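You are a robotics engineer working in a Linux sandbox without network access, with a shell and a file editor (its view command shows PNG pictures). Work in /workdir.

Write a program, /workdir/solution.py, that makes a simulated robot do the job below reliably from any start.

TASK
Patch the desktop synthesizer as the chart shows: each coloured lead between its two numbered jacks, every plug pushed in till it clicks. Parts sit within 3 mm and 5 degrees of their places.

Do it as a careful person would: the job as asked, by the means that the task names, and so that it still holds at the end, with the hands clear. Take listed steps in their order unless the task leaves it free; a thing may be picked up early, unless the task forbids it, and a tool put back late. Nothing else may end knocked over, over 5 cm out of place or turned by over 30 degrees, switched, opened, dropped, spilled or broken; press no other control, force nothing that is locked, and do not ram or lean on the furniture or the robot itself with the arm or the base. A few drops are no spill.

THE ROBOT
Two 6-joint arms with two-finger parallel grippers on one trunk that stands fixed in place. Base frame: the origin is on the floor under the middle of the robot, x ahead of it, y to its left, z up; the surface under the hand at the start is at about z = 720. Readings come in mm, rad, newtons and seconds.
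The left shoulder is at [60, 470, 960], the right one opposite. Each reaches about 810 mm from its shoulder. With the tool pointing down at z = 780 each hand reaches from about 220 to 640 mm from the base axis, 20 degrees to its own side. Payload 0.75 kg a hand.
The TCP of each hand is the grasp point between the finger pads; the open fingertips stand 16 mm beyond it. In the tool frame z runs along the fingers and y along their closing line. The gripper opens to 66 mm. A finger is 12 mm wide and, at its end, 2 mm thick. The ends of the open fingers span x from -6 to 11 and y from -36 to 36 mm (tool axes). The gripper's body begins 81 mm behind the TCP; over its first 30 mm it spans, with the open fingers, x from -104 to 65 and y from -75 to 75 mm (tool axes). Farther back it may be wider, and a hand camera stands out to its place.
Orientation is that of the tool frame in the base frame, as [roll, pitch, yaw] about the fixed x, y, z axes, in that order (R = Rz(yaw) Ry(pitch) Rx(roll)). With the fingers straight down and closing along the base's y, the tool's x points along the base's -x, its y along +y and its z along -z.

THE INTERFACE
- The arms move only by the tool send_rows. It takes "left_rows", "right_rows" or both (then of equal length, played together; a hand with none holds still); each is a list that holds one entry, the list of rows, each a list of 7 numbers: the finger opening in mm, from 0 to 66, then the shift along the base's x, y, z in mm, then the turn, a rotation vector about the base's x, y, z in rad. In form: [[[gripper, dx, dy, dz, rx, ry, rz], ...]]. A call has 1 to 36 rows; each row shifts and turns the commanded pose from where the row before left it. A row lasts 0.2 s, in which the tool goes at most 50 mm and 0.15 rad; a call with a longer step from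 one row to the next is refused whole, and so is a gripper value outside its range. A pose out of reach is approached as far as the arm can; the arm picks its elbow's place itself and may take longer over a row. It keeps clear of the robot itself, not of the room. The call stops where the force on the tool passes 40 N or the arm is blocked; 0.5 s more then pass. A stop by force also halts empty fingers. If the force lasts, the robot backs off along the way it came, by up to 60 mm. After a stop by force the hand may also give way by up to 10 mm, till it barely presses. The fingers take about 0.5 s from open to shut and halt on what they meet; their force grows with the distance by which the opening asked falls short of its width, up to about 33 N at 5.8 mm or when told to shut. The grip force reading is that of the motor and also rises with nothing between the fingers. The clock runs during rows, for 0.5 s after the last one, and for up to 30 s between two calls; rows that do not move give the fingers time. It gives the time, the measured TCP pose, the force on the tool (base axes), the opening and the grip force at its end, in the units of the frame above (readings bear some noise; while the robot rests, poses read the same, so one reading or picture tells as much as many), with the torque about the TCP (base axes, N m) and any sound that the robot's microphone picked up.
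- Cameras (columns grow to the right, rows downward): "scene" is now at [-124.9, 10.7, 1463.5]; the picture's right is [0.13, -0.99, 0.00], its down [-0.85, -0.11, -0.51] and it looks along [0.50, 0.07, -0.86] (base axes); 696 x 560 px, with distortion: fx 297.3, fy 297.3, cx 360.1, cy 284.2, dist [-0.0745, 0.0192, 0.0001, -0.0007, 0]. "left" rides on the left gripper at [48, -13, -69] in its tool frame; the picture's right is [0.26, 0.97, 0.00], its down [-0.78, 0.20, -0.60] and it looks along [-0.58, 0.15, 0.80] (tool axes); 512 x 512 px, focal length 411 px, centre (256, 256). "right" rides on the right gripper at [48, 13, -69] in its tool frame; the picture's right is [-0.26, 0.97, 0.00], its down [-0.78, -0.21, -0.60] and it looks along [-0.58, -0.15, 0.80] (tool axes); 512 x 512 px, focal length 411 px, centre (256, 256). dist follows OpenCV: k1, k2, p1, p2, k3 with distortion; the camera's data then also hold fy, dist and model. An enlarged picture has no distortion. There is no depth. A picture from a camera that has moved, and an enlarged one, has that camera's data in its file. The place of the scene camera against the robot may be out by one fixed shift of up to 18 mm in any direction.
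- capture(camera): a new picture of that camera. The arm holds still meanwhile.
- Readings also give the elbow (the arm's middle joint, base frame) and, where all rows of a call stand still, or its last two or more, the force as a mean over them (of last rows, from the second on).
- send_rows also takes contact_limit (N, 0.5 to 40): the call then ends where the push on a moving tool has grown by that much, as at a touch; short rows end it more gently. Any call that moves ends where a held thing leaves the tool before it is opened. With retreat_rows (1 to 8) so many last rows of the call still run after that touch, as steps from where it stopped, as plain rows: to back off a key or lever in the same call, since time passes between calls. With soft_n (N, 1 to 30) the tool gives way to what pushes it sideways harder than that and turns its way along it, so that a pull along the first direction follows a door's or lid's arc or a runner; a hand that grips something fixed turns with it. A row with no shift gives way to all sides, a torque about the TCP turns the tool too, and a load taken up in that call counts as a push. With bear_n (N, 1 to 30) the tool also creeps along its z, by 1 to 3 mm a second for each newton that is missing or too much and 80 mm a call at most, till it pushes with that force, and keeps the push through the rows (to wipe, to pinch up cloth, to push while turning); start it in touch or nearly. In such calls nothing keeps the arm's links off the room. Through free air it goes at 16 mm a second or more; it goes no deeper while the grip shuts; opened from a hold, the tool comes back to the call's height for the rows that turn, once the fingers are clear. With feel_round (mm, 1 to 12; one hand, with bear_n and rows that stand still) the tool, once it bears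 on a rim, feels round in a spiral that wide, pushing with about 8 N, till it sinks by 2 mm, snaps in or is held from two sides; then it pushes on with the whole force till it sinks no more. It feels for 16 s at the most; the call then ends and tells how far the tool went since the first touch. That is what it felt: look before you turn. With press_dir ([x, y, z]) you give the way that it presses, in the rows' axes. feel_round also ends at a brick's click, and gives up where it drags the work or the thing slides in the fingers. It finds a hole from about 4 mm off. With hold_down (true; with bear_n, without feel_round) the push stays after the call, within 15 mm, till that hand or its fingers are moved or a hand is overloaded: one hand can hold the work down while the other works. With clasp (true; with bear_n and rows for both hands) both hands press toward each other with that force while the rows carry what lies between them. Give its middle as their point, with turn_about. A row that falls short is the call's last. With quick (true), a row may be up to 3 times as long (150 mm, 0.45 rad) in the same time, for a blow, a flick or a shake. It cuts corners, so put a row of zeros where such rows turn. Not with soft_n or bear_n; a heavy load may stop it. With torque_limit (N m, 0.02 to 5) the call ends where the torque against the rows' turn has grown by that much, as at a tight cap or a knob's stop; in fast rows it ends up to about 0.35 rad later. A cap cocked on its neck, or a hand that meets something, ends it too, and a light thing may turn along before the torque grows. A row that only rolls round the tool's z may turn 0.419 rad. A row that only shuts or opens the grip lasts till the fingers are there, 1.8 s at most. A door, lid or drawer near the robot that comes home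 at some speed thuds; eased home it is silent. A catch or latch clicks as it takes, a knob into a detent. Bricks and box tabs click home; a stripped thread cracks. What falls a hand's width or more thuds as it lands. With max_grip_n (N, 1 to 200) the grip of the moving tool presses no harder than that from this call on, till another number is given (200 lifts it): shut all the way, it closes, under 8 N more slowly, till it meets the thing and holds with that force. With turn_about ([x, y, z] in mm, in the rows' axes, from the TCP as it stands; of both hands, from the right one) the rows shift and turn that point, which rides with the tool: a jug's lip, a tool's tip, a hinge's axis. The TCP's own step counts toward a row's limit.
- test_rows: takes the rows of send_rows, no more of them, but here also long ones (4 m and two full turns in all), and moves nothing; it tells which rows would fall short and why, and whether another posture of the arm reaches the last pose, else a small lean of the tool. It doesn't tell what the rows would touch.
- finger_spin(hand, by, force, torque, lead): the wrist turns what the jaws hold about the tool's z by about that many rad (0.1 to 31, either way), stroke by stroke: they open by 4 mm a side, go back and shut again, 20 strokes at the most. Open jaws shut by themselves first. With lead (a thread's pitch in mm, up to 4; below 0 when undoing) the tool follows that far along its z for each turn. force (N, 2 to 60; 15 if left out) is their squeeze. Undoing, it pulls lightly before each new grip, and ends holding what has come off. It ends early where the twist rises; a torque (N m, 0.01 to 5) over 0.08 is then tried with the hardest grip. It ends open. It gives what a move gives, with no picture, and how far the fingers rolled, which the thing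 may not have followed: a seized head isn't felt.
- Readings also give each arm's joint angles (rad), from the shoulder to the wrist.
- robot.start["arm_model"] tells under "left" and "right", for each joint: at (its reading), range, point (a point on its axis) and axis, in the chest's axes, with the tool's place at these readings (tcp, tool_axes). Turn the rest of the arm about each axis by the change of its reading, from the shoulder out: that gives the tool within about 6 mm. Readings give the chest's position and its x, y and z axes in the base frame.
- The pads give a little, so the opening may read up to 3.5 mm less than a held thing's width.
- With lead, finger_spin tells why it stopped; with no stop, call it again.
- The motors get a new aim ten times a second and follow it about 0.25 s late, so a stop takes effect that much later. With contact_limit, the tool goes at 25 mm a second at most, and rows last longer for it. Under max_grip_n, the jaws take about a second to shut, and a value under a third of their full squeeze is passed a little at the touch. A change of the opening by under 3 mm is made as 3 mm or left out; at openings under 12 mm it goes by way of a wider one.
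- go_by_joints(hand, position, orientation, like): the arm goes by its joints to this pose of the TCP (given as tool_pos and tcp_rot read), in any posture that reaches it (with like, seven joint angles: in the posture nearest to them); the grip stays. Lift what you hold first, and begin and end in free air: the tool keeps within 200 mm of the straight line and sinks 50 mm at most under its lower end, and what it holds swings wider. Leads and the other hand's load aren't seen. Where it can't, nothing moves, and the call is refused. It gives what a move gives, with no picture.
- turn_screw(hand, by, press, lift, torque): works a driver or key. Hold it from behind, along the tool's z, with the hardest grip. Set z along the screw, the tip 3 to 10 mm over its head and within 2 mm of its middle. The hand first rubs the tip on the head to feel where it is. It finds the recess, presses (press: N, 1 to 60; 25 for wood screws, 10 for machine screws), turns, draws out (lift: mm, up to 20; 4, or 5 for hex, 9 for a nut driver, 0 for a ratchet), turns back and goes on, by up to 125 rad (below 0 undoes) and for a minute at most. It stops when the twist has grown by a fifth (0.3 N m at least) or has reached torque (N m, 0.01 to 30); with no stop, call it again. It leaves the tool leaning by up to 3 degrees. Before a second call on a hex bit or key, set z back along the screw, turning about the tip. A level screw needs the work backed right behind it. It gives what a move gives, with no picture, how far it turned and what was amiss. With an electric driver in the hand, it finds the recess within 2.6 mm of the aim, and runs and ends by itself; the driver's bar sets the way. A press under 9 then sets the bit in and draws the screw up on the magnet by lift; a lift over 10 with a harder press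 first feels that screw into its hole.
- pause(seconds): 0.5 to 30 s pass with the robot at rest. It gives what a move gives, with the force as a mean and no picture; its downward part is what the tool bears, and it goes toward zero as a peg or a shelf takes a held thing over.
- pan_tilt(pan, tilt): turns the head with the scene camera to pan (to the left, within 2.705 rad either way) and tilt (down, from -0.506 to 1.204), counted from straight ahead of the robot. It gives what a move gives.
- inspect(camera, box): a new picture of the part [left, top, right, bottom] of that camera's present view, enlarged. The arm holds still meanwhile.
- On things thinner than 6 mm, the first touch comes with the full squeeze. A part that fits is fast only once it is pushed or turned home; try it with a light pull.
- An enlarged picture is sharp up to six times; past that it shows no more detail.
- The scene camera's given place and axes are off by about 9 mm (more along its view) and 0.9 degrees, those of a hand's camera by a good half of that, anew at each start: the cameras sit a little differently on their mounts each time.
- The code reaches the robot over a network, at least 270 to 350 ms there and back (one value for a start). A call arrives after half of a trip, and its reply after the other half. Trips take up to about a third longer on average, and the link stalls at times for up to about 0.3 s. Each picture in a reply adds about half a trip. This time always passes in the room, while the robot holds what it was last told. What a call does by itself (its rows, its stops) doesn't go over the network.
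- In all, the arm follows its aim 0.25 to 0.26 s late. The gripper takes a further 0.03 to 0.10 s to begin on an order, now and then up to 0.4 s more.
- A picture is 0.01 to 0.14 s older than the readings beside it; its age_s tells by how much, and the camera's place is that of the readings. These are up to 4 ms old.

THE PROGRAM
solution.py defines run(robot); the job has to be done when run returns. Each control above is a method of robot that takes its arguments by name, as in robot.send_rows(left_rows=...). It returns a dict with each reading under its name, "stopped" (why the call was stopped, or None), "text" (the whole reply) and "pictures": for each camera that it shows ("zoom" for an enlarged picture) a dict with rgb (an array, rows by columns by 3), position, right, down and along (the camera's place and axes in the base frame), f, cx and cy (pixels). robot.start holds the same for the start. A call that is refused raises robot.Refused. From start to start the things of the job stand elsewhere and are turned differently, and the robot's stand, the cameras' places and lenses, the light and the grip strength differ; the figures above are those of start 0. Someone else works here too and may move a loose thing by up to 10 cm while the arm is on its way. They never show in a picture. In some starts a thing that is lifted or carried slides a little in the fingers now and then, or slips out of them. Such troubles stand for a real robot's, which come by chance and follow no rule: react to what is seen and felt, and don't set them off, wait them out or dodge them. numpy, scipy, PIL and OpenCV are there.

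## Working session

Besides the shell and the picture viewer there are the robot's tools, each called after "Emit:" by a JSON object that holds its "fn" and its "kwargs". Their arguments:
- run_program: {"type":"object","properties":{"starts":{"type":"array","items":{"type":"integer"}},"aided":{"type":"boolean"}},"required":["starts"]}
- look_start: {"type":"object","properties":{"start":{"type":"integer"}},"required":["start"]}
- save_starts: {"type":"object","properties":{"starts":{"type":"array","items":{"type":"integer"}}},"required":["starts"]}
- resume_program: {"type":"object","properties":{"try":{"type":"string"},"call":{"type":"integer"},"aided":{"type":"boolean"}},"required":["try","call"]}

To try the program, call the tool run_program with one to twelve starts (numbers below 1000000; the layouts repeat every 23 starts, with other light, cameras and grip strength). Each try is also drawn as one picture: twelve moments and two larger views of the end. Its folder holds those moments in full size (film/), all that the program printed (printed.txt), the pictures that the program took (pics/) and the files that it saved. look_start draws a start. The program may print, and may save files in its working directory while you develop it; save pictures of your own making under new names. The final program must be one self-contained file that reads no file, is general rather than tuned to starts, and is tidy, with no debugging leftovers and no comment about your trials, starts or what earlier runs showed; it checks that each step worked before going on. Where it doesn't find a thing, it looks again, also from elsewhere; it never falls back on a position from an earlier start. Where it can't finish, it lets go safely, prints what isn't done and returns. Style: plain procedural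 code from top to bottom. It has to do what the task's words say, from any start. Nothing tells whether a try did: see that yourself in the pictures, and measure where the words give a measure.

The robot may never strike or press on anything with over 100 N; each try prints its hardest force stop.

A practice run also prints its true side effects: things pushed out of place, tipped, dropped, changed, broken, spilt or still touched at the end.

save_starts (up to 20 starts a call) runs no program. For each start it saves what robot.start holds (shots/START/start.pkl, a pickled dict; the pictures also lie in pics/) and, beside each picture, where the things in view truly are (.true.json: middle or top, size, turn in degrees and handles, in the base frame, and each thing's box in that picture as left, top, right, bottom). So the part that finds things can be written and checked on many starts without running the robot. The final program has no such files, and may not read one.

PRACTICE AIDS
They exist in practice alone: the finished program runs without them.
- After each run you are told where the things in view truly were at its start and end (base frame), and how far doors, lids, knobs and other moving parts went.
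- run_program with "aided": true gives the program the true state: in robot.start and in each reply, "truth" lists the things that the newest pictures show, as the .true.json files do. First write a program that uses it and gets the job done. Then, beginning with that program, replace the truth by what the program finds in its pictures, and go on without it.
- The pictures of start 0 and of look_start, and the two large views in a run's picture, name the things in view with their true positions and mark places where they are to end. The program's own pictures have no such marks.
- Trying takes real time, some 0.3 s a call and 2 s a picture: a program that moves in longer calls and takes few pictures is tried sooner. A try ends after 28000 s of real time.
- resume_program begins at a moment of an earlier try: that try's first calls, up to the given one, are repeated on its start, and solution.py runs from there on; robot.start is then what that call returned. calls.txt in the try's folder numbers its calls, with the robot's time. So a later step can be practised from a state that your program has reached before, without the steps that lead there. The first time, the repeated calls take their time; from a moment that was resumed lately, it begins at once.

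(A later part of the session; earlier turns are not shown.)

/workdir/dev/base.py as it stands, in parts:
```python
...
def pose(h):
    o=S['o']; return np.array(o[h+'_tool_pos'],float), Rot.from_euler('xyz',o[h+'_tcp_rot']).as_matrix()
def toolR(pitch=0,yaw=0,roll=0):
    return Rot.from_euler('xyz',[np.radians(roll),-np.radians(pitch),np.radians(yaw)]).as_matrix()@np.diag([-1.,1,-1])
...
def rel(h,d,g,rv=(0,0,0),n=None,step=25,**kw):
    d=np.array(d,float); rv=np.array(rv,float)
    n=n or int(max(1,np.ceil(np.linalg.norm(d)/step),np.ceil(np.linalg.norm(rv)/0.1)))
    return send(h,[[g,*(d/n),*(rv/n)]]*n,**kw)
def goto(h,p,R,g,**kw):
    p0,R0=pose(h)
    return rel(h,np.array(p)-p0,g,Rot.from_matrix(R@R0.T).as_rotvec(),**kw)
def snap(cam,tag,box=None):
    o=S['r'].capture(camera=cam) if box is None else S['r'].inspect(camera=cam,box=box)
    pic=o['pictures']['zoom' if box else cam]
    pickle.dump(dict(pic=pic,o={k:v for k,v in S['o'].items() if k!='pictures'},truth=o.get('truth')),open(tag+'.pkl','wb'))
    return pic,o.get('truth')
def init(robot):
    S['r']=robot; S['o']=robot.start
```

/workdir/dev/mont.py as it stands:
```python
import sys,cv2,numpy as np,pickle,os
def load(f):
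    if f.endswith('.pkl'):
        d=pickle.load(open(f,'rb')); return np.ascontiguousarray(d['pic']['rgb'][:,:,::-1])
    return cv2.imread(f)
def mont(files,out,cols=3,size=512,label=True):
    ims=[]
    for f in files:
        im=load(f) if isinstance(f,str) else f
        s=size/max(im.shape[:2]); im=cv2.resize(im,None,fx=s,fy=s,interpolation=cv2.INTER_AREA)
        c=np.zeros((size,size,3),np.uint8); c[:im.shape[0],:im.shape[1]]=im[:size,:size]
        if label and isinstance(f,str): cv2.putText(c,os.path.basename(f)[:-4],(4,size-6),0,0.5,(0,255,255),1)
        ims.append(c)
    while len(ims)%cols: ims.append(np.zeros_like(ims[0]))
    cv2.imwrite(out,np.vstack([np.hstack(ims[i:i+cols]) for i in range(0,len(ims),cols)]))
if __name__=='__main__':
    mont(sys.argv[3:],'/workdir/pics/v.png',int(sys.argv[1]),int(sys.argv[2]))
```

```bash
cd /workdir; python3 -c "import matplotlib; print(matplotlib.__version__)"; head -12 runs/006_start0/printed.txt; python3 - <<'E'
import pickle,numpy as np
L=pickle.load(open('runs/006_start0/log.pkl','rb'))
c=np.zeros(3)
p0=np.array([340,150,820])
np.set_printoptions(precision=1,suppress=True,linewidth=200)
for i,(d,o) in enumerate(L[:48]):
    c=c+d
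    if i%2==0 or i<24: print(c,np.array(o['left_tool_pos'])-p0,o['left_wrist_force'],o['left_joint angles'])
E
cd runs/006_start0; python3 ../../dev/mont.py 3 400 v?.pkl
```

```text
   right t=3.2 p=[ 330.4 -378.5 1053.1] rpy=[ 0.32  0.4  -0.09] F=[9.2, 4.8, 4.2] w=66.0 g=0.1 stop=None {}
   left t=5.3 p=[299.9 251.  948.6] rpy=[ 0.09  0.29 -0.03] F=[8.2, -6.9, 1.0] w=66.0 g=0.1 stop=None {}
   left t=7.8 p=[297.2 154.9 902. ] rpy=[  0.21 -10.31  -0.26] F=[-5.4, 7.9, -0.1] w=66.0 g=0.0 stop=None {}
   left t=10.2 p=[302.4  49.1 896.7] rpy=[  0.09 -10.43   0.09] F=[-5.4, 12.4, -1.6] w=66.0 g=0.0 stop=None {}
   left t=12.9 p=[300.7 -80.5 896.9] rpy=[ 0.09 -9.68 -9.6 ] F=[-8.6, 23.5, -2.3] w=66.0 g=0.0 stop=None {}
   left t=15.4 p=[319.2  28.6 843.2] rpy=[  1.07 -19.42  -1.07] F=[5.4, -16.4, -4.0] w=66.0 g=0.1 stop=None {}
   left t=18.2 p=[317.6 198.4 859.3] rpy=[ -0.49 -20.8   15.22] F=[5.1, -10.0, -4.0] w=66.0 g=0.1 stop=None {}
   left t=21.1 p=[360.3 201.  903.4] rpy=[-0.66 14.9   0.72] F=[-8.7, 8.0, -1.7] w=66.0 g=0.1 stop=None {}
   left t=23.6 p=[361.   98.9 898.3] rpy=[ -0.09  15.41 -19.63] F=[-12.0, 12.0, -1.6] w=66.0 g=0.1 stop=None {}
   left t=26.2 p=[341.  150.9 814.4] rpy=[ 1.01  0.57 -0.49] F=[9.5, -10.1, -4.7] w=66.0 g=0.1 stop=None {}
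steps
   left t=28.2 p=[340.8 151.3 814.2] rpy=[ 1.01  0.52 -0.61] F=[6.8, -6.6, -3.7] w=66.0 g=0.1 stop=None {}
[1.5 0.  0. ] [ 0.8  1.3 -5.8] [6.8, -6.6, -3.7] [0.852, 0.482, 0.0, 1.751, -0.007, 0.929, 0.845]
[3. 0. 0.] [ 0.8  1.3 -5.7] [3.0, -3.7, -3.8] [0.852, 0.482, 0.0, 1.751, -0.007, 0.929, 0.845]
[4.5 0.  0. ] [ 1.8  2.  -5.5] [-1.9, 0.8, -4.0] [0.848, 0.482, 0.0, 1.751, -0.007, 0.929, 0.843]
[6. 0. 0.] [ 3.2  2.6 -5.4] [-1.6, 1.0, -3.7] [0.845, 0.48, 0.0, 1.751, -0.007, 0.929, 0.84]
[7.5 0.  0. ] [ 5.   2.8 -4.5] [-3.9, 4.5, -3.3] [0.841, 0.48, 0.0, 1.747, -0.007, 0.929, 0.838]
[9. 0. 0.] [ 6.3  2.4 -3.7] [-4.4, 4.8, -1.9] [0.84, 0.48, 0.0, 1.742, -0.007, 0.93, 0.836]
[10.5  0.   0. ] [ 8.4  1.8 -2.2] [-6.1, 5.8, -1.6] [0.838, 0.48, 0.0, 1.737, -0.007, 0.932, 0.833]
[12.  0.  0.] [10.3  1.4 -1.1] [-7.8, 7.7, 0.2] [0.834, 0.48, 0.0, 1.733, -0.007, 0.934, 0.831]
[10.5  0.   0. ] [10.4  1.3 -1. ] [-3.0, 1.5, 1.1] [0.834, 0.48, 0.0, 1.731, -0.007, 0.934, 0.831]
[9. 0. 0.] [10.4  1.2 -0.9] [1.4, -0.4, -1.1] [0.834, 0.48, 0.0, 1.731, -0.007, 0.934, 0.831]
[7.5 0.  0. ] [ 9.7  1.  -0.6] [3.8, -3.0, -1.5] [0.836, 0.48, 0.0, 1.731, -0.007, 0.934, 0.831]
[6. 0. 0.] [ 7.9  1.  -1.7] [7.3, -7.6, -1.4] [0.84, 0.48, 0.0, 1.735, -0.007, 0.934, 0.834]
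[4.5 0.  0. ] [ 5.4  2.  -3.2] [7.7, -8.1, -2.4] [0.843, 0.48, 0.0, 1.742, -0.007, 0.934, 0.838]
[3. 0. 0.] [ 3.6  1.3 -3.5] [8.3, -8.0, -1.7] [0.846, 0.48, 0.0, 1.745, -0.007, 0.93, 0.841]
[1.5 0.  0. ] [ 1.7  1.6 -5. ] [9.2, -8.0, -4.0] [0.85, 0.48, 0.0, 1.751, -0.007, 0.929, 0.843]
[0. 0. 0.] [-0.1  2.2 -6. ] [8.5, -10.5, -4.2] [0.852, 0.478, 0.0, 1.758, -0.007, 0.925, 0.846]
[-1.5  0.   0. ] [-1.4  2.2 -6.5] [8.4, -10.7, -5.8] [0.853, 0.478, 0.0, 1.761, -0.007, 0.922, 0.848]
[-3.  0.  0.] [-2.6  1.7 -6.1] [9.6, -10.1, -4.9] [0.857, 0.476, 0.0, 1.763, -0.007, 0.922, 0.85]
[-4.5  0.   0. ] [-3.8  2.4 -6.6] [9.4, -10.0, -4.2] [0.859, 0.473, 0.0, 1.77, -0.007, 0.918, 0.853]
[-6.  0.  0.] [-5.8  2.1 -5.6] [8.8, -10.4, -4.7] [0.862, 0.469, 0.0, 1.773, -0.007, 0.918, 0.857]
[-4.5  0.   0. ] [-6.2  2.5 -5.5] [2.1, -2.7, -3.8] [0.862, 0.468, 0.0, 1.777, -0.007, 0.916, 0.857]
[-3.  0.  0.] [-6.1  2.4 -5.4] [1.6, -2.9, -4.5] [0.862, 0.466, 0.0, 1.777, -0.007, 0.916, 0.857]
[-1.5  0.   0. ] [-5.6  2.6 -5.2] [-2.7, 2.9, -3.3] [0.86, 0.466, 0.0, 1.777, -0.007, 0.916, 0.857]
[0. 0. 0.] [-3.7  2.4 -4. ] [-4.2, 3.8, -3.5] [0.857, 0.466, 0.0, 1.772, -0.007, 0.918, 0.853]
[0.  1.5 0. ] [-3.1  2.5 -4.1] [0.5, -2.1, -2.8] [0.857, 0.466, 0.0, 1.772, -0.007, 0.918, 0.852]
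[0.  4.5 0. ] [-1.3  4.6 -4.2] [6.9, -8.6, -3.2] [0.85, 0.466, 0.0, 1.773, -0.007, 0.916, 0.846]
[0.  7.5 0. ] [-1.9  8.1 -5.7] [8.6, -10.9, -4.8] [0.846, 0.464, 0.0, 1.782, -0.007, 0.913, 0.841]
[ 0.  10.5  0. ] [-2.1 11.3 -5.3] [8.5, -11.1, -4.8] [0.841, 0.457, 0.0, 1.794, -0.007, 0.909, 0.836]
[ 0.  10.5  0. ] [-0.6 13.  -5.1] [6.2, -6.1, -4.5] [0.836, 0.456, 0.0, 1.796, -0.007, 0.908, 0.833]
[0.  7.5 0. ] [-1.  12.1 -4.6] [-2.5, 3.8, -4.3] [0.838, 0.454, 0.0, 1.796, -0.007, 0.908, 0.833]
[0.  4.5 0. ] [-0.2  7.7 -1.7] [-5.5, 6.9, -1.2] [0.843, 0.454, 0.0, 1.784, -0.007, 0.911, 0.838]
[0.  1.5 0. ] [0.1 4.2 0.2] [-7.0, 8.2, 2.0] [0.848, 0.454, 0.0, 1.775, -0.007, 0.913, 0.841]
[ 0.  -1.5  0. ] [0.3 1.  1.5] [-7.5, 9.2, 2.1] [0.852, 0.457, 0.0, 1.765, -0.007, 0.922, 0.846]
[ 0.  -4.5  0. ] [ 0.2 -1.2  0.5] [-6.4, 9.1, 1.4] [0.857, 0.464, 0.0, 1.756, -0.007, 0.923, 0.85]
[ 0.  -4.5  0. ] [ 0.1 -3.   0.7] [-1.7, 3.9, 1.6] [0.859, 0.468, 0.0, 1.749, -0.007, 0.927, 0.853]
[ 0.  -1.5  0. ] [-0.4 -2.6  0.3] [4.0, -5.4, 1.2] [0.859, 0.468, 0.0, 1.751, -0.007, 0.929, 0.853]Traceback (most recent call last):
  File "<string>", line 1, in <module>
    import matplotlib; print(matplotlib.__version__)
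    ^^^^^^^^^^^^^^^^^
ModuleNotFoundError: No module named 'matplotlib'
```

View /workdir/pics/v.png

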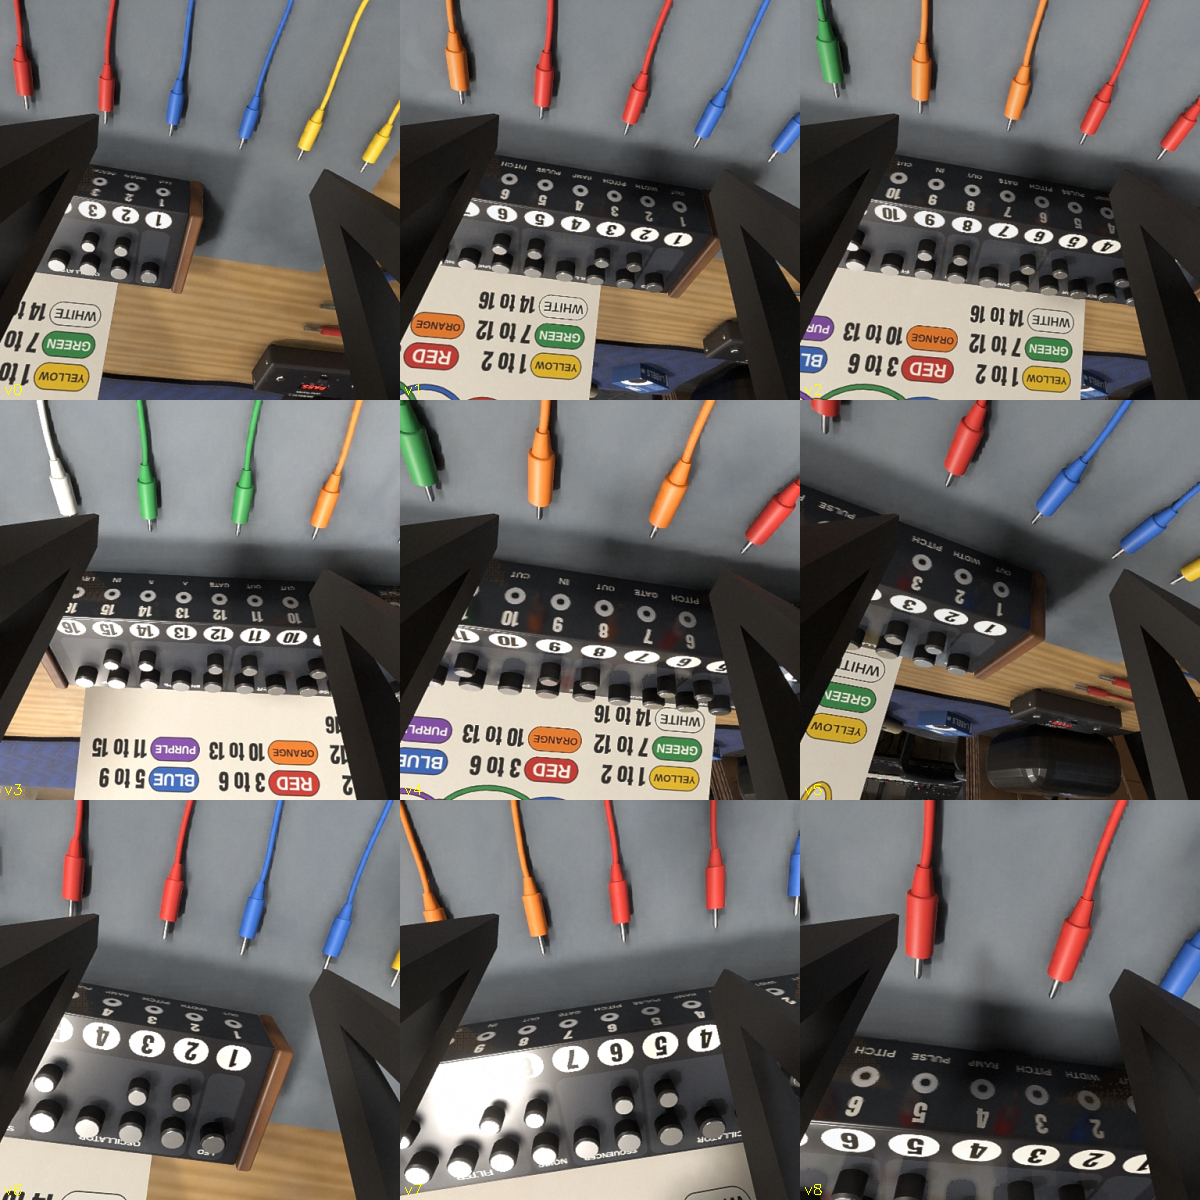

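```bash
cd /workdir; cat >> dev/base.py <<'E'
def fine(h,p,R,g,n=4):
    for i in range(n):
        p0,R0=pose(h)
        if np.linalg.norm(p-p0)<1.0 and i: break
        goto(h,p,R,g)
E
cat > dev/e3.py <<'E'
def run(robot):
    init(robot); h='left'
    goto('right',[330,-200,1000],toolR(),66)
    goto('right',[370,-30,860],toolR(35,90),66)
    fine(h,[345,182,800],toolR(15),30); snap(h,'a'); snap(h,'a1',[190,40,330,180]);snap(h,'a2',[180,220,320,360])
    snap('right','s0')
    rel(h,[0,0,-45],30,step=5,contact_limit=6); snap(h,'b'); snap('right','s1')
    rel(h,[0,0,0],0,n=5); snap(h,'c'); 
    rel(h,[0,0,25],0); snap(h,'d')
    p,R=pose(h)
    fine(h,p+[25,7,0],toolR(15),0); snap(h,'e'); snap(h,'e1',[150,80,370,300]); snap('right','s2');snap('right','s3',[160,180,360,380])
    rel(h,[-25,-7,-25],0); rel(h,[0,0,0],30,n=3); rel(h,[0,0,60],30)
E
cat dev/base.py dev/e3.py > solution.py
```

```text
(no output)
```

Emit:
{"fn": "run_program", "kwargs": {"starts": [0], "aided": true}}

```text
start 0: the program ran to its end; ended at 36 s after 28 calls; force stops 0; side effects: none; picture: runs/007_start0/film.png
truly, at the start (base frame, mm): yellow synth plug middle [354.0, 422.0, 754.0], turned -90.0 degrees; yellow synth plug middle [354.0, 358.0, 754.0], turned -90.0 degrees; red synth plug middle [354.0, 182.0, 754.0], turned -90.0 degrees; red synth plug middle [354.0, 118.0, 754.0], turned -90.0 degrees; blue synth plug middle [354.0, 302.0, 754.0], turned -90.0 degrees; blue synth plug middle [354.0, 238.0, 754.0], turned -90.0 degrees; green synth plug middle [354.0, -58.0, 754.0], turned -90.0 degrees; green synth plug middle [354.0, -122.0, 754.0], turned -90.0 degrees; orange synth plug middle [354.0, 62.0, 754.0], turned -90.0 degrees; orange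 synth plug middle [354.0, -2.0, 754.0], turned -90.0 degrees; purple synth plug middle [354.0, -298.0, 754.0], turned -90.0 degrees; purple synth plug middle [354.0, -362.0, 754.0], turned -90.0 degrees; white synth plug middle [354.0, -178.0, 754.0], turned -90.0 degrees; white synth plug middle [354.0, -242.0, 754.0], turned -90.0 degrees; green synth lead middle [270.0, -90.0, 751.0]; white synth lead middle [270.0, -210.0, 751.0]
truly, at the end (base frame, mm): yellow synth plug middle [354.0, 422.0, 754.0], turned -90.0 degrees; yellow synth plug middle [354.0, 358.0, 754.0], turned -90.0 degrees; red synth plug middle [360.0, 183.0, 754.0], turned -94.0 degrees; red synth plug middle [354.0, 118.0, 754.0], turned -94.0 degrees; blue synth plug middle [354.0, 302.0, 754.0], turned -90.0 degrees; blue synth plug middle [354.0, 238.0, 754.0], turned -90.0 degrees; green synth plug middle [354.0, -58.0, 754.0], turned -90.0 degrees; green synth plug middle [354.0, -122.0, 754.0], turned -90.0 degrees; orange synth plug middle [354.0, 62.0, 754.0], turned -90.0 degrees; orange synth plug middle [354.0, -2.0, 754.0], turned -90.0 degrees; purple synth plug middle [354.0, -298.0, 754.0], turned -90.0 degrees; purple synth plug middle [354.0, -362.0, 754.0], turned -90.0 degrees; white synth plug middle [354.0, -178.0, 754.0], turned -90.0 degrees; white synth plug middle [354.0, -242.0, 754.0], turned -90.0 degrees; red synth lead middle [273.0, 158.0, 751.0]; blue synth lead middle [269.0, 270.0, 751.0]
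   right t=2.1 p=[ 330.5 -199.   999.3] rpy=[-0.32  0.69  0.09] F=[9.2, 11.4, 2.1] w=66.0 g=0.1 stop=None {}
   right t=6.3 p=[365.4 -35.5 859.6] rpy=[  1.92 -35.29  89.87] F=[-8.7, -7.4, 1.8] w=66.0 g=0.0 stop=None {}
   left t=9.7 p=[344.9 182.5 804.4] rpy=[ -0.32 -15.41   0.21] F=[2.0, -2.1, 5.3] w=30.0 g=0.0 stop=None {}
   left t=10.8 p=[343.8 183.9 798.9] rpy=[  0.21 -15.13  -0.21] F=[-3.2, 2.4, 3.6] w=30.0 g=0.0 stop=None {}
   left t=11.9 p=[343.4 184.1 797.3] rpy=[  0.32 -14.9   -0.38] F=[-4.5, 6.4, 2.6] w=30.0 g=0.1 stop=None {}
   left t=13.0 p=[345.1 181.5 799.6] rpy=[  0.03 -15.07   0.03] F=[-5.5, 7.8, 1.1] w=30.0 g=0.1 stop=None {}
   left t=18.1 p=[346.6 179.3 767.1] rpy=[ -0.21 -15.18   0.21] F=[-0.6, 1.7, 0.5] w=30.0 g=0.2 stop=stopped in row 9 (left hand): the force on the tool changed by as much as was asked; the commanded pose now lies on the row's line, as far along as the tool got {'stopped in row 9 (left hand)': "the force on the tool changed by as much as was asked; the commanded pose now lies on the row's line, as far along as the tool got"}
   left t=21.5 p=[346.3 179.6 767. ] rpy=[ -0.21 -15.07   0.26] F=[4.4, -5.7, 0.2] w=10.6 g=32.7 stop=None {}
   left t=23.1 p=[343.9 182.4 784.9] rpy=[  0.38 -14.5    0.21] F=[1.4, -2.5, -7.9] w=10.6 g=32.8 stop=None {}
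   left t=25.0 p=[367.6 188.8 791.4] rpy=[ -0.21 -15.18  -0.03] F=[-6.3, 5.9, 3.7] w=10.6 g=33.1 stop=None {}
   left t=26.1 p=[368.7 188.3 786.1] rpy=[ -0.21 -15.01  -0.03] F=[-6.5, 6.8, 3.4] w=10.6 g=33.1 stop=None {}
   left t=27.4 p=[369.9 188.  785. ] rpy=[ -0.21 -15.01  -0.09] F=[-7.2, 8.0, 2.1] w=10.6 g=32.8 stop=None {}
   left t=28.6 p=[370.9 188.5 784.6] rpy=[ -0.21 -15.01  -0.03] F=[-0.8, 0.8, 1.0] w=10.6 g=33.1 stop=None {}
   left t=32.2 p=[352.9 183.1 766.6] rpy=[ -0.32 -15.81   0.49] F=[-0.9, 3.0, 13.7] w=10.6 g=32.8 stop=None {}
   left t=34.0 p=[353.1 189.2 766.8] rpy=[  0.38 -15.81   0.49] F=[-4.4, 7.9, 21.5] w=28.1 g=0.1 stop=None {}
   left t=35.5 p=[343.6 187.2 810. ] rpy=[  1.01 -14.61  -0.09] F=[-0.9, 1.4, -7.8] w=29.7 g=0.1 stop=None {}
```

```bash
cd /workdir/runs/007_start0; python3 ../../dev/mont.py 4 440 {a,a1,a2,s0,b,s1,c,d,e,e1,s2,s3}.pkl
```

```text
(no output)
```

View /workdir/pics/v.png

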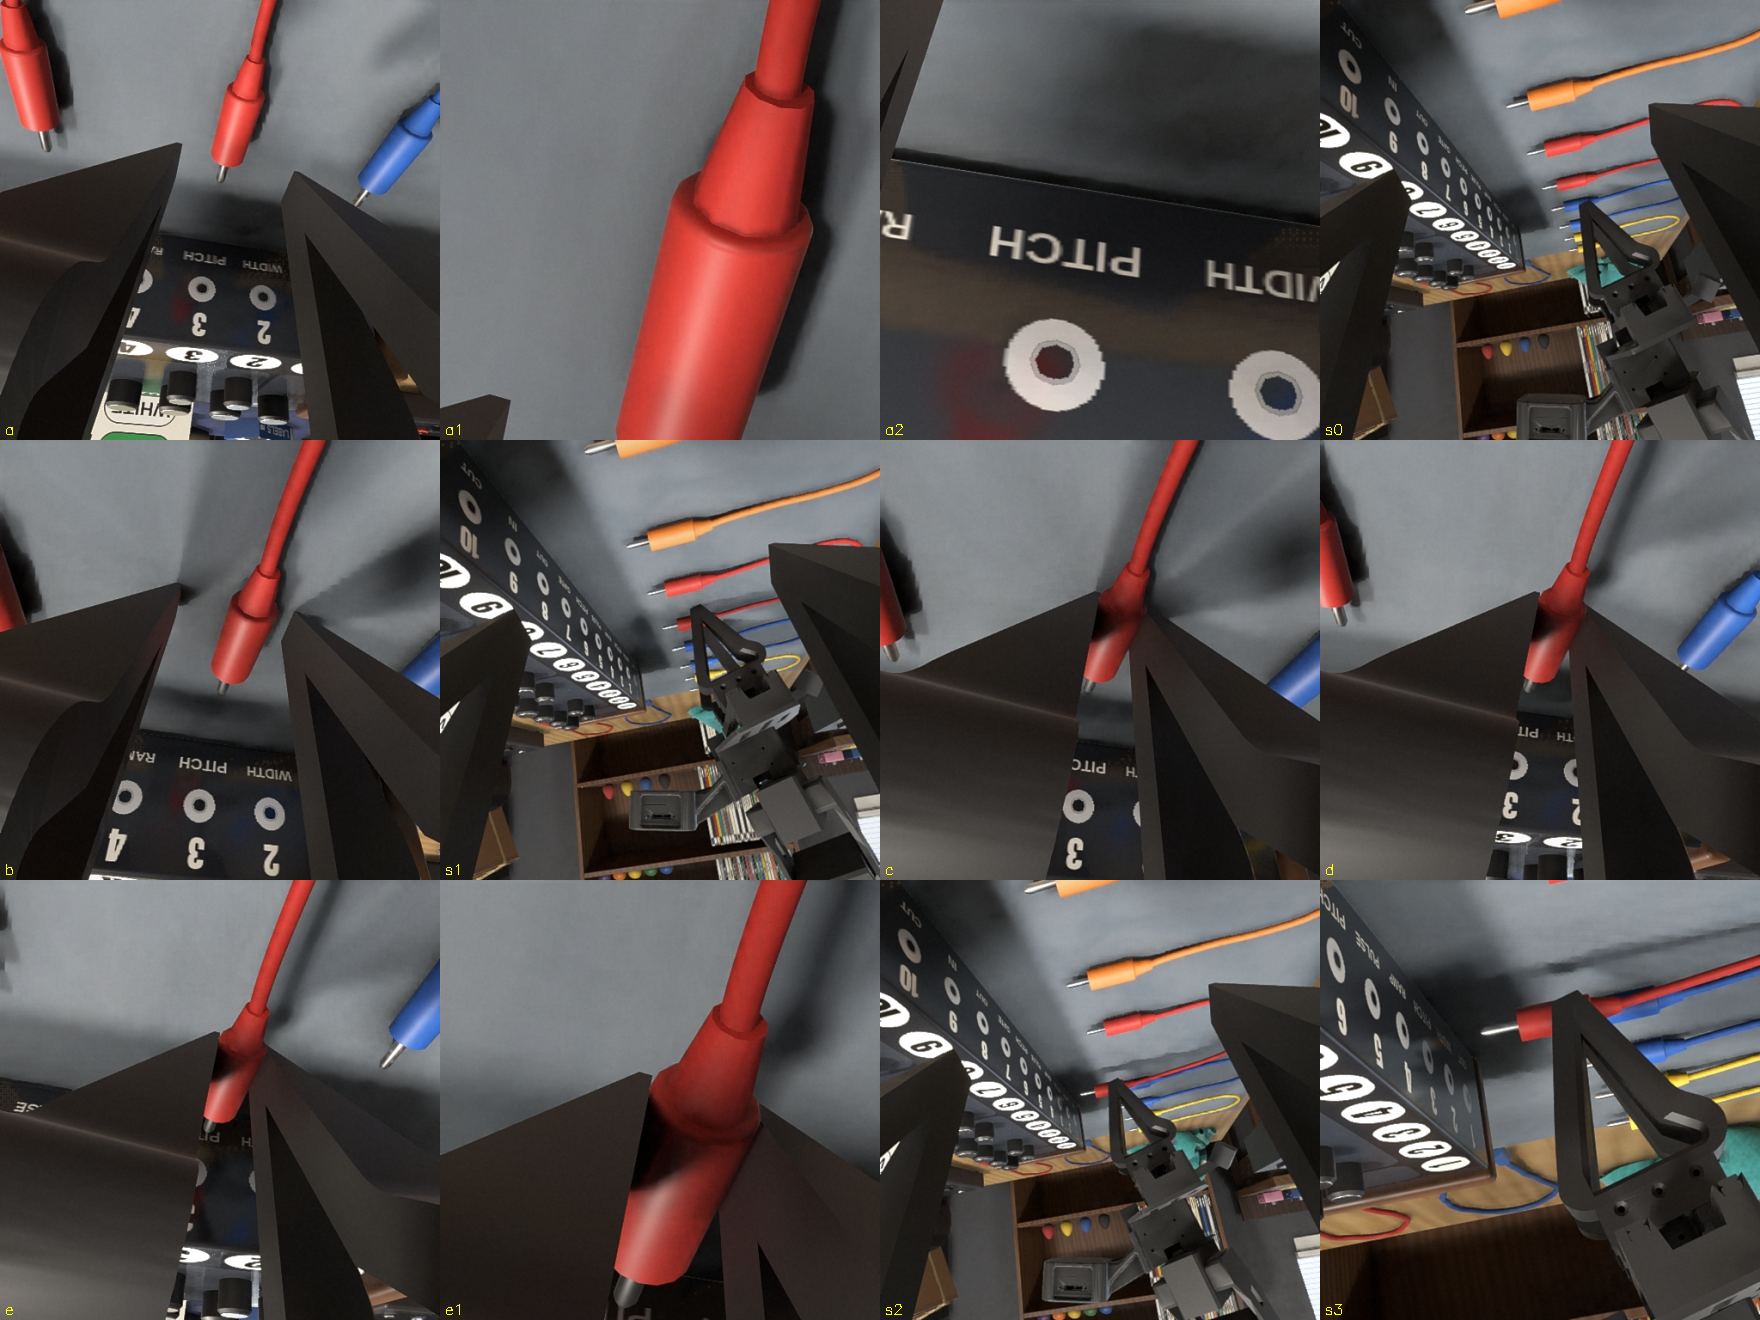

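```bash
cd /workdir; cat > dev/geo.py <<'E'
import numpy as np, cv2, pickle
from scipy.spatial.transform import Rotation as Rot
from scipy.optimize import least_squares
np.set_printoptions(precision=2,suppress=True,linewidth=200)
def cam_of(pic):
    R=np.column_stack([pic['right'],pic['down'],pic['along']]); u,_,v=np.linalg.svd(R)
    return dict(R=u@v,t=np.array(pic['position'],float),f=pic['f'],c=np.array([pic['cx'],pic['cy']]))
def proj(cam,X):
    Y=(np.asarray(X)-cam['t'])@cam['R']
    return Y[...,:2]/Y[...,2:]*cam['f']+cam['c']-0.5
def moved(cam,d):
    return dict(cam,R=Rot.from_rotvec(d[3:]).as_matrix()@cam['R'],t=cam['t']+d[:3])
def sample(img,xy):
    sh=xy.shape[:-1]; m=xy.reshape(-1,xy.shape[-2],2).astype(np.float32)
    return cv2.remap(img,m[...,0],m[...,1],cv2.INTER_LINEAR,borderMode=cv2.BORDER_REPLICATE).reshape(*sh,-1)
def edges(img,p,n,reach,pol=0):
    s=np.arange(-reach-1,reach+1.01,0.5)
    v=sample(img,p[:,None]+s[None,:,None]*n[:,None])
    g=(v[:,2:]-v[:,:-2]); s=s[1:-1]
    m=np.linalg.norm(g,axis=2) if pol==0 else np.maximum(-pol*g.sum(2)/np.sqrt(g.shape[2]),0)
    k=np.argmax((m*np.exp(-0.5*(s/(reach*1.0))**2))[:,1:-1],1)+1; i=np.arange(len(k))
    a,b,c=m[i,k-1],m[i,k],m[i,k+1]
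    den=a-2*b+c; o=np.where(den<-1e-6,0.5*(a-c)/np.minimum(den,-1e-6),0).clip(-1,1)
    return s[k]+0.5*o,b
def circle(c,u,v,r,n=24):
    a=np.arange(n)*2*np.pi/n
    d=np.cos(a)[:,None]*u+np.sin(a)[:,None]*v
    return c+r*d, -np.sin(a)[:,None]*u+np.cos(a)[:,None]*v, d
def normals(cam,P,T,O):
    p=proj(cam,P); t=proj(cam,P+0.01*T)-p; o=proj(cam,P+0.01*O)-p
    n=np.column_stack([t[:,1],-t[:,0]]); n/=np.linalg.norm(n,axis=1,keepdims=True)+1e-12
    return p,n*np.sign((n*o).sum(1))[:,None]
def draw(im,p,col=(0,255,0)):
    for q in p:
        if np.all(np.abs(q)<5000): cv2.circle(im,(int(round(q[0]*16)),int(round(q[1]*16))),10,col,-1,cv2.LINE_AA,4)
E
cat > dev/ba.py <<'E'
import sys; sys.path.insert(0,'/workdir/dev')
from geo import *; from mont import mont
ex,ey,ez=np.eye(3)
G=dict(fx=425.,jz=772.,pitch=29.,rr=6.,dx=440.,dz=796.,dr=12.,xf=13.,xr=-12.,r1=4.5,r2=2.8,rb=6.,rp=1.75,xe=-25.,xt=25.)
PY=[422,358,302,238,182,118,62,-2,-58,-122,-178,-242,-298,-362]
def model(G,cam):
    out=[]
    for k in range(16):
        y=30+(7.5-k)*G['pitch']
        out.append(circle(np.array([G['fx'],y,G['jz']]),ey,ez,G['rr'])+(1,))
        out.append(circle(np.array([G['dx'],y,G['dz']]),ex,ey,G['dr'])+(1,))
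    for y in PY:
        c=np.array([354.,y,754]); e=cam['t']-c; rho=np.hypot(e[1],e[2]); u=np.array([0,e[1],e[2]])/rho; v=np.cross(ex,u)
        for (x0,r0,x1,r1,n) in [(G['xr']+2,G['rb'],G['xf']-2,G['rb'],8),(G['xe']+1,G['r2']+(G['r1']-G['r2'])/(G['xr']-G['xe']),G['xr']-4,G['r1']-4*(G['r1']-G['r2'])/(G['xr']-G['xe']),4)]:
            k=(r1-r0)/(x1-x0); ca=(r0+k*(e[0]-x0))/rho; sa=np.sqrt(1-ca*ca); w=np.linspace(0,1,n)[:,None]
            for sg in(1,-1):
                d=ca*u+sg*sa*v
                out.append((c+ex*(x0+w*(x1-x0))+d*(r0+w*(r1-r0)),np.tile(ex+k*d,(n,1)),np.tile(d,(n,1)),0))
        a=np.array([-1.1,-.9,-.7,.7,.9,1.1]); d=np.cos(a)[:,None]*u+np.sin(a)[:,None]*v; t=-np.sin(a)[:,None]*u+np.cos(a)[:,None]*v
        if e[0]<G['xf']: out.append((c+ex*G['xf']+d*(G['rb']-0.4),t,d+ex*0.01,0))
        else: out.append((c+ex*G['xf']+d*1e3,t,d,0))
        a=np.array([-1.,-.6,-.3,0,.3,.6,1.]); d=np.cos(a)[:,None]*u+np.sin(a)[:,None]*v; t=-np.sin(a)[:,None]*u+np.cos(a)[:,None]*v
    return [np.vstack([o[i] for o in out]) for i in range(3)]+[np.concatenate([[o[3]]*len(o[0]) for o in out])]
if __name__=='__main__':
    F=[f'/workdir/runs/006_start0/v{k}.pkl' for k in range(9)]
    ims=[]
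    for f in F:
        d=pickle.load(open(f,'rb')); cam=cam_of(d['pic']); im=np.ascontiguousarray(d['pic']['rgb'][:,:,::-1])
        P,T,O,pol=model(G,cam); draw(im,proj(cam,P)); ims.append(im)
    mont(ims[1:5]+ims[7:9],'/workdir/pics/v.png',3,512)
E
python3 dev/ba.py
```

```text
(no output)
```

View /workdir/pics/v.png

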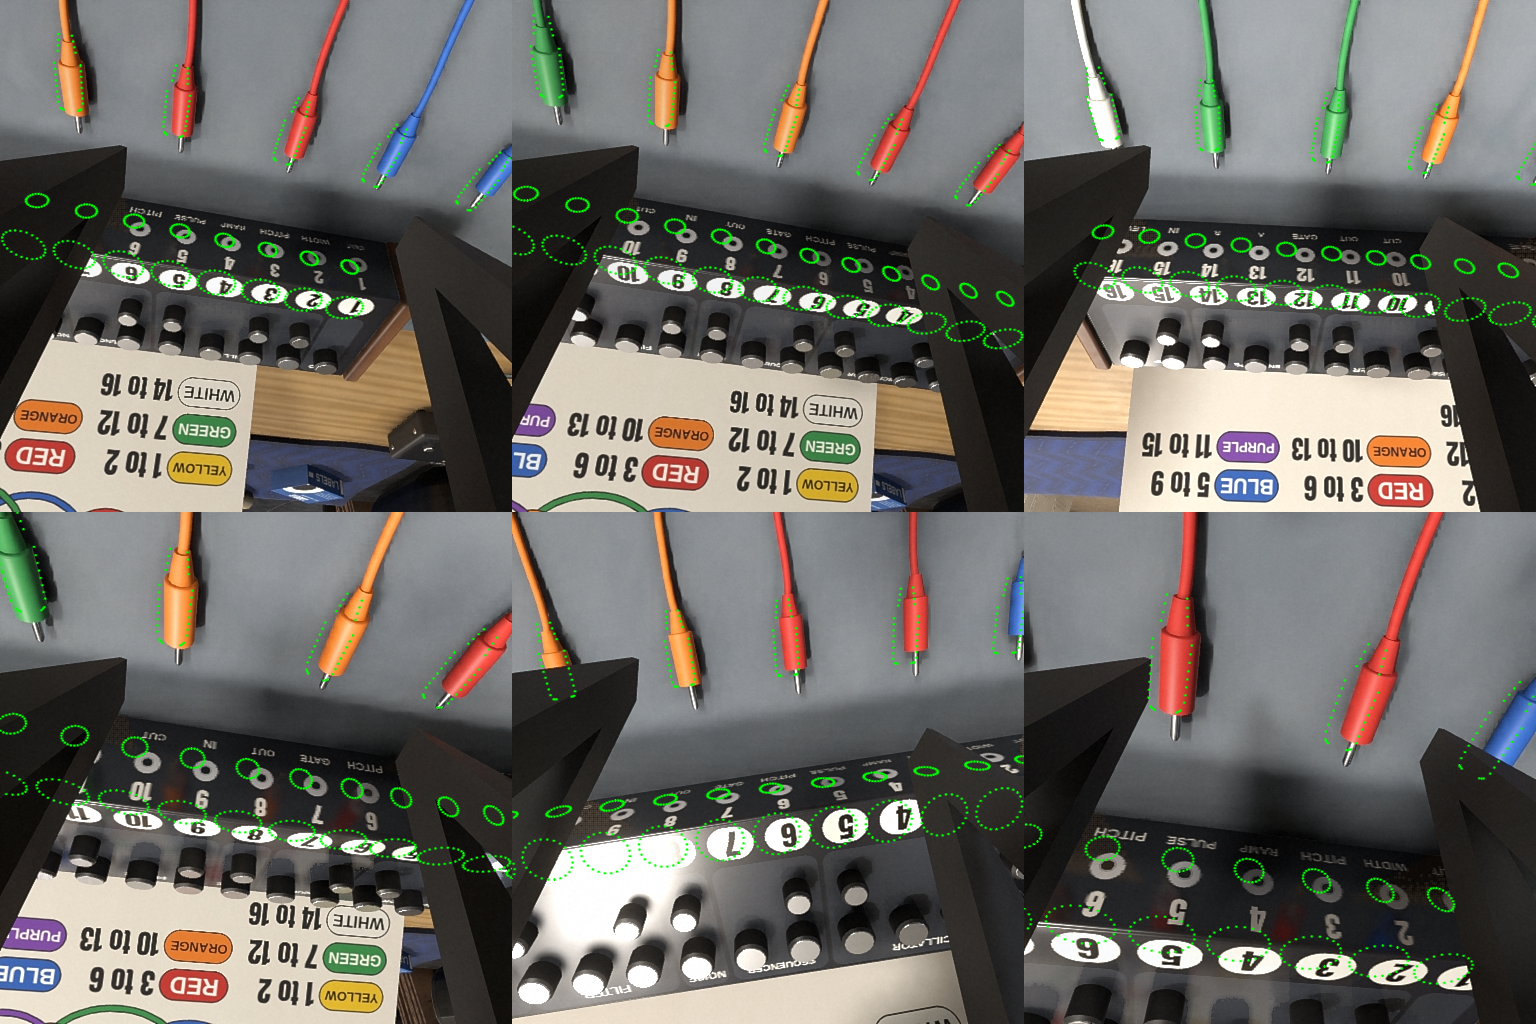

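```bash
cd /workdir; cat > dev/ba2.py <<'E'
import sys; sys.path.insert(0,'/workdir/dev')
from ba import *
F=[f'/workdir/runs/006_start0/v{k}.pkl' for k in range(9)]
D=[pickle.load(open(f,'rb')) for f in F]
cams=[cam_of(d['pic']) for d in D]
imgs=[cv2.GaussianBlur(d['pic']['rgb'].astype(np.float32),(0,0),0.7) for d in D]
mask=np.ones((512,512),np.uint8)
cv2.fillPoly(mask,[np.array([[0,165],[130,140],[132,185],[40,420],[0,512]]),np.array([[385,240],[412,208],[512,255],[512,512],[470,512]])],0)
dl=[np.r_[0,0,0,0,0,0.] for _ in D]
G.update(jz=769.,dr=11.,dz=794.,xf=12.,rr=5.5)
def measure(i,reach,only):
    cam=moved(cams[i],dl[i]); P,T,O,pol=model(G,cam); p,n=normals(cam,P,T,O)
    ok=(p>4).all(1)&(p<507).all(1)&(((P-cam['t'])@cam['R'][:,2])>10)
    ok[ok]=mask[p[ok,1].astype(int),p[ok,0].astype(int)]>0
    if only is not None: ok&=pol==only
    idx=np.where(ok)[0]; s=np.zeros(len(idx)); w=s.copy()
    for q in (0,1):
        m=pol[idx]==q
        if m.any(): s[m],w[m]=edges(imgs[i],p[idx[m]],n[idx[m]],reach,q)
    g=w>8
    return idx[g],(p[idx]+s[:,None]*n[idx])[g],n[idx][g]
def solve(keys,reach,only=None,sc=1):
    global dl
    M=[measure(i,reach,only) for i in range(len(D))]
    def res(x):
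        g=dict(G,**dict(zip(keys,x[54:]))); r=[]
        for i,(idx,q,n) in enumerate(M):
            cam=moved(cams[i],x[6*i:6*i+6]); P=model(g,cam)[0][idx]
            r.append(((proj(cam,P)-q)*n).sum(1)); r.append(x[6*i:6*i+6]/np.r_[10,10,10,.1,.1,.1]*sc*0.5)
        return np.concatenate(r)
    o=least_squares(res,np.r_[np.concatenate(dl),[G[k] for k in keys]],loss='cauchy',f_scale=sc,x_scale='jac',max_nfev=12)
    dl=list(o.x[:54].reshape(9,6)); G.update(zip(keys,o.x[54:])); print(reach,np.median(np.abs(o.fun)),{k:round(G[k],2) for k in keys})
# coarse shift by rotation search
for i in range(9):
    best=None; gray=cv2.GaussianBlur(imgs[i].mean(2,keepdims=True),(0,0),1.5)
    gm=np.linalg.norm(np.dstack([cv2.Sobel(cv2.GaussianBlur(imgs[i],(0,0),2),-1,1,0),cv2.Sobel(cv2.GaussianBlur(imgs[i],(0,0),2),-1,0,1)]),axis=2)*mask
    P,T,O,pol=model(G,cams[i]); p=proj(cams[i],P[pol==0]); p=p[(p>20).all(1)&(p<490).all(1)]
    sc=[(sample(gm,(p+[a,b])[None]).sum(),a,b) for a in range(-4,18) for b in range(-8,16)]
    _,a,b=max(sc); dl[i][3:]=cams[i]['R']@np.array([b,-a,0])/cams[i]['f']
solve([],5,0,2); solve(['fx','jz','dx','dz'],6,None,2); solve(['fx','jz','dx','dz','pitch','rr','dr'],5,None,1.5)
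for r,s in((4,1),(3,.7),(2,.5),(2,.4)): solve(['fx','jz','dx','dz','pitch','rr','dr','xf','r1','r2','rb'],r,None,s)
ims=[]
for i,d in enumerate(D):
    cam=moved(cams[i],dl[i]); im=np.ascontiguousarray(d['pic']['rgb'][:,:,::-1]); draw(im,proj(cam,model(G,cam)[0])); ims.append(im)
    o=d['o']; R=Rot.from_euler('xyz',o['left_tcp_rot']).as_matrix()
    print(i,dl[i][:3],np.degrees(dl[i][3:]),'tool',R.T@dl[i][:3],np.degrees(R.T@dl[i][3:]),o['left_joint angles'])
mont(ims[2:5]+ims[6:9],'/workdir/pics/v.png',3,512)
E
time python3 dev/ba2.py
```

```text
5 0.779283976200503 {}
6 1.5608413729200663 {'fx': np.float64(428.31), 'jz': np.float64(764.97), 'dx': np.float64(440.24), 'dz': np.float64(793.82)}
5 1.2267334381542245 {'fx': np.float64(427.53), 'jz': np.float64(766.39), 'dx': np.float64(438.03), 'dz': np.float64(796.67), 'pitch': np.float64(28.65), 'rr': np.float64(5.56), 'dr': np.float64(10.63)}
4 0.9972046171687169 {'fx': np.float64(390.7), 'jz': np.float64(769.89), 'dx': np.float64(401.16), 'dz': np.float64(799.24), 'pitch': np.float64(28.42), 'rr': np.float64(6.03), 'dr': np.float64(10.69), 'xf': np.float64(-23.72), 'r1': np.float64(9.04), 'r2': np.float64(7.0), 'rb': np.float64(5.94)}
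3 0.9332268519743712 {'fx': np.float64(413.77), 'jz': np.float64(771.59), 'dx': np.float64(425.02), 'dz': np.float64(799.39), 'pitch': np.float64(28.31), 'rr': np.float64(6.34), 'dr': np.float64(10.77), 'xf': np.float64(0.29), 'r1': np.float64(3.93), 'r2': np.float64(2.31), 'rb': np.float64(5.74)}
2 0.6368028206332881 {'fx': np.float64(423.78), 'jz': np.float64(773.0), 'dx': np.float64(435.33), 'dz': np.float64(799.79), 'pitch': np.float64(28.26), 'rr': np.float64(6.27), 'dr': np.float64(10.78), 'xf': np.float64(10.73), 'r1': np.float64(3.03), 'r2': np.float64(1.04), 'rb': np.float64(5.88)}
2 0.6416889264795734 {'fx': np.float64(425.09), 'jz': np.float64(773.19), 'dx': np.float64(437.01), 'dz': np.float64(799.48), 'pitch': np.float64(28.25), 'rr': np.float64(6.27), 'dr': np.float64(10.74), 'xf': np.float64(12.13), 'r1': np.float64(3.2), 'r2': np.float64(1.43), 'rb': np.float64(5.87)}
0 [-10.35   4.86  -2.58] [-1.18 -3.09 -2.8 ] tool [10.34  4.85  2.64] [ 1.16 -3.09  2.8 ] [0.74, -0.038, 0.0, 1.997, 0.002, 1.189, 0.737]
1 [-31.61   7.14 -16.73] [-0.57 -8.51 -4.68] tool [34.13  6.96 10.82] [ 1.36 -8.53  4.48] [1.002, 0.18, 0.0, 1.899, -0.185, 0.976, 1.094]
2 [-26.4    6.87 -15.42] [-0.68 -7.58 -4.14] tool [28.74  6.9  10.4 ] [ 1.43 -7.58  3.93] [1.115, 0.469, 0.0, 1.468, -0.18, 1.133, 1.187]
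3 [-1.14 -4.49 -2.55] [-0.33 -1.84  0.15] tool [ 0.8  -4.63  2.44] [-0.   -1.87 -0.16] [1.208, 0.997, 0.0, 0.504, -0.147, 1.555, 1.035]
4 [-6.44  3.94 -5.26] [-0.41 -2.97 -3.61] tool [7.89 3.76 2.86] [ 1.54 -3.04  3.23] [1.161, 0.604, 0.0, 1.459, -0.38, 0.986, 1.34]
5 [-19.75   0.54 -20.08] [ 1.25 -8.6  -3.13] tool [24.81  5.81 12.01] [ 2.09 -8.6   2.63] [0.991, 0.199, 0.0, 2.086, -0.489, 0.794, 1.59]
6 [-0.99 -1.42 -6.94] [-0.06 -1.07 -2.78] tool [-0.81 -1.33  6.99] [-0.65 -1.04  2.72] [0.648, 0.379, 0.0, 1.606, 0.171, 1.361, 0.607]
7 [ 2.64 -2.18 -5.98] [ 0.04  0.31 -2.77] tool [-4.7  -1.16  4.91] [-0.67  0.31  2.69] [0.836, 0.665, 0.0, 1.138, 0.129, 1.578, 0.48]
8 [ 5.22  0.3  -1.87] [ 0.07  1.45 -3.8 ] tool [-5.23  0.32  1.82] [-0.1   1.38  3.83] [0.852, 0.483, 0.0, 1.747, -0.005, 0.932, 0.845]
real	1m47.807s
user	1m55.396s
sys	0m0.122s
```

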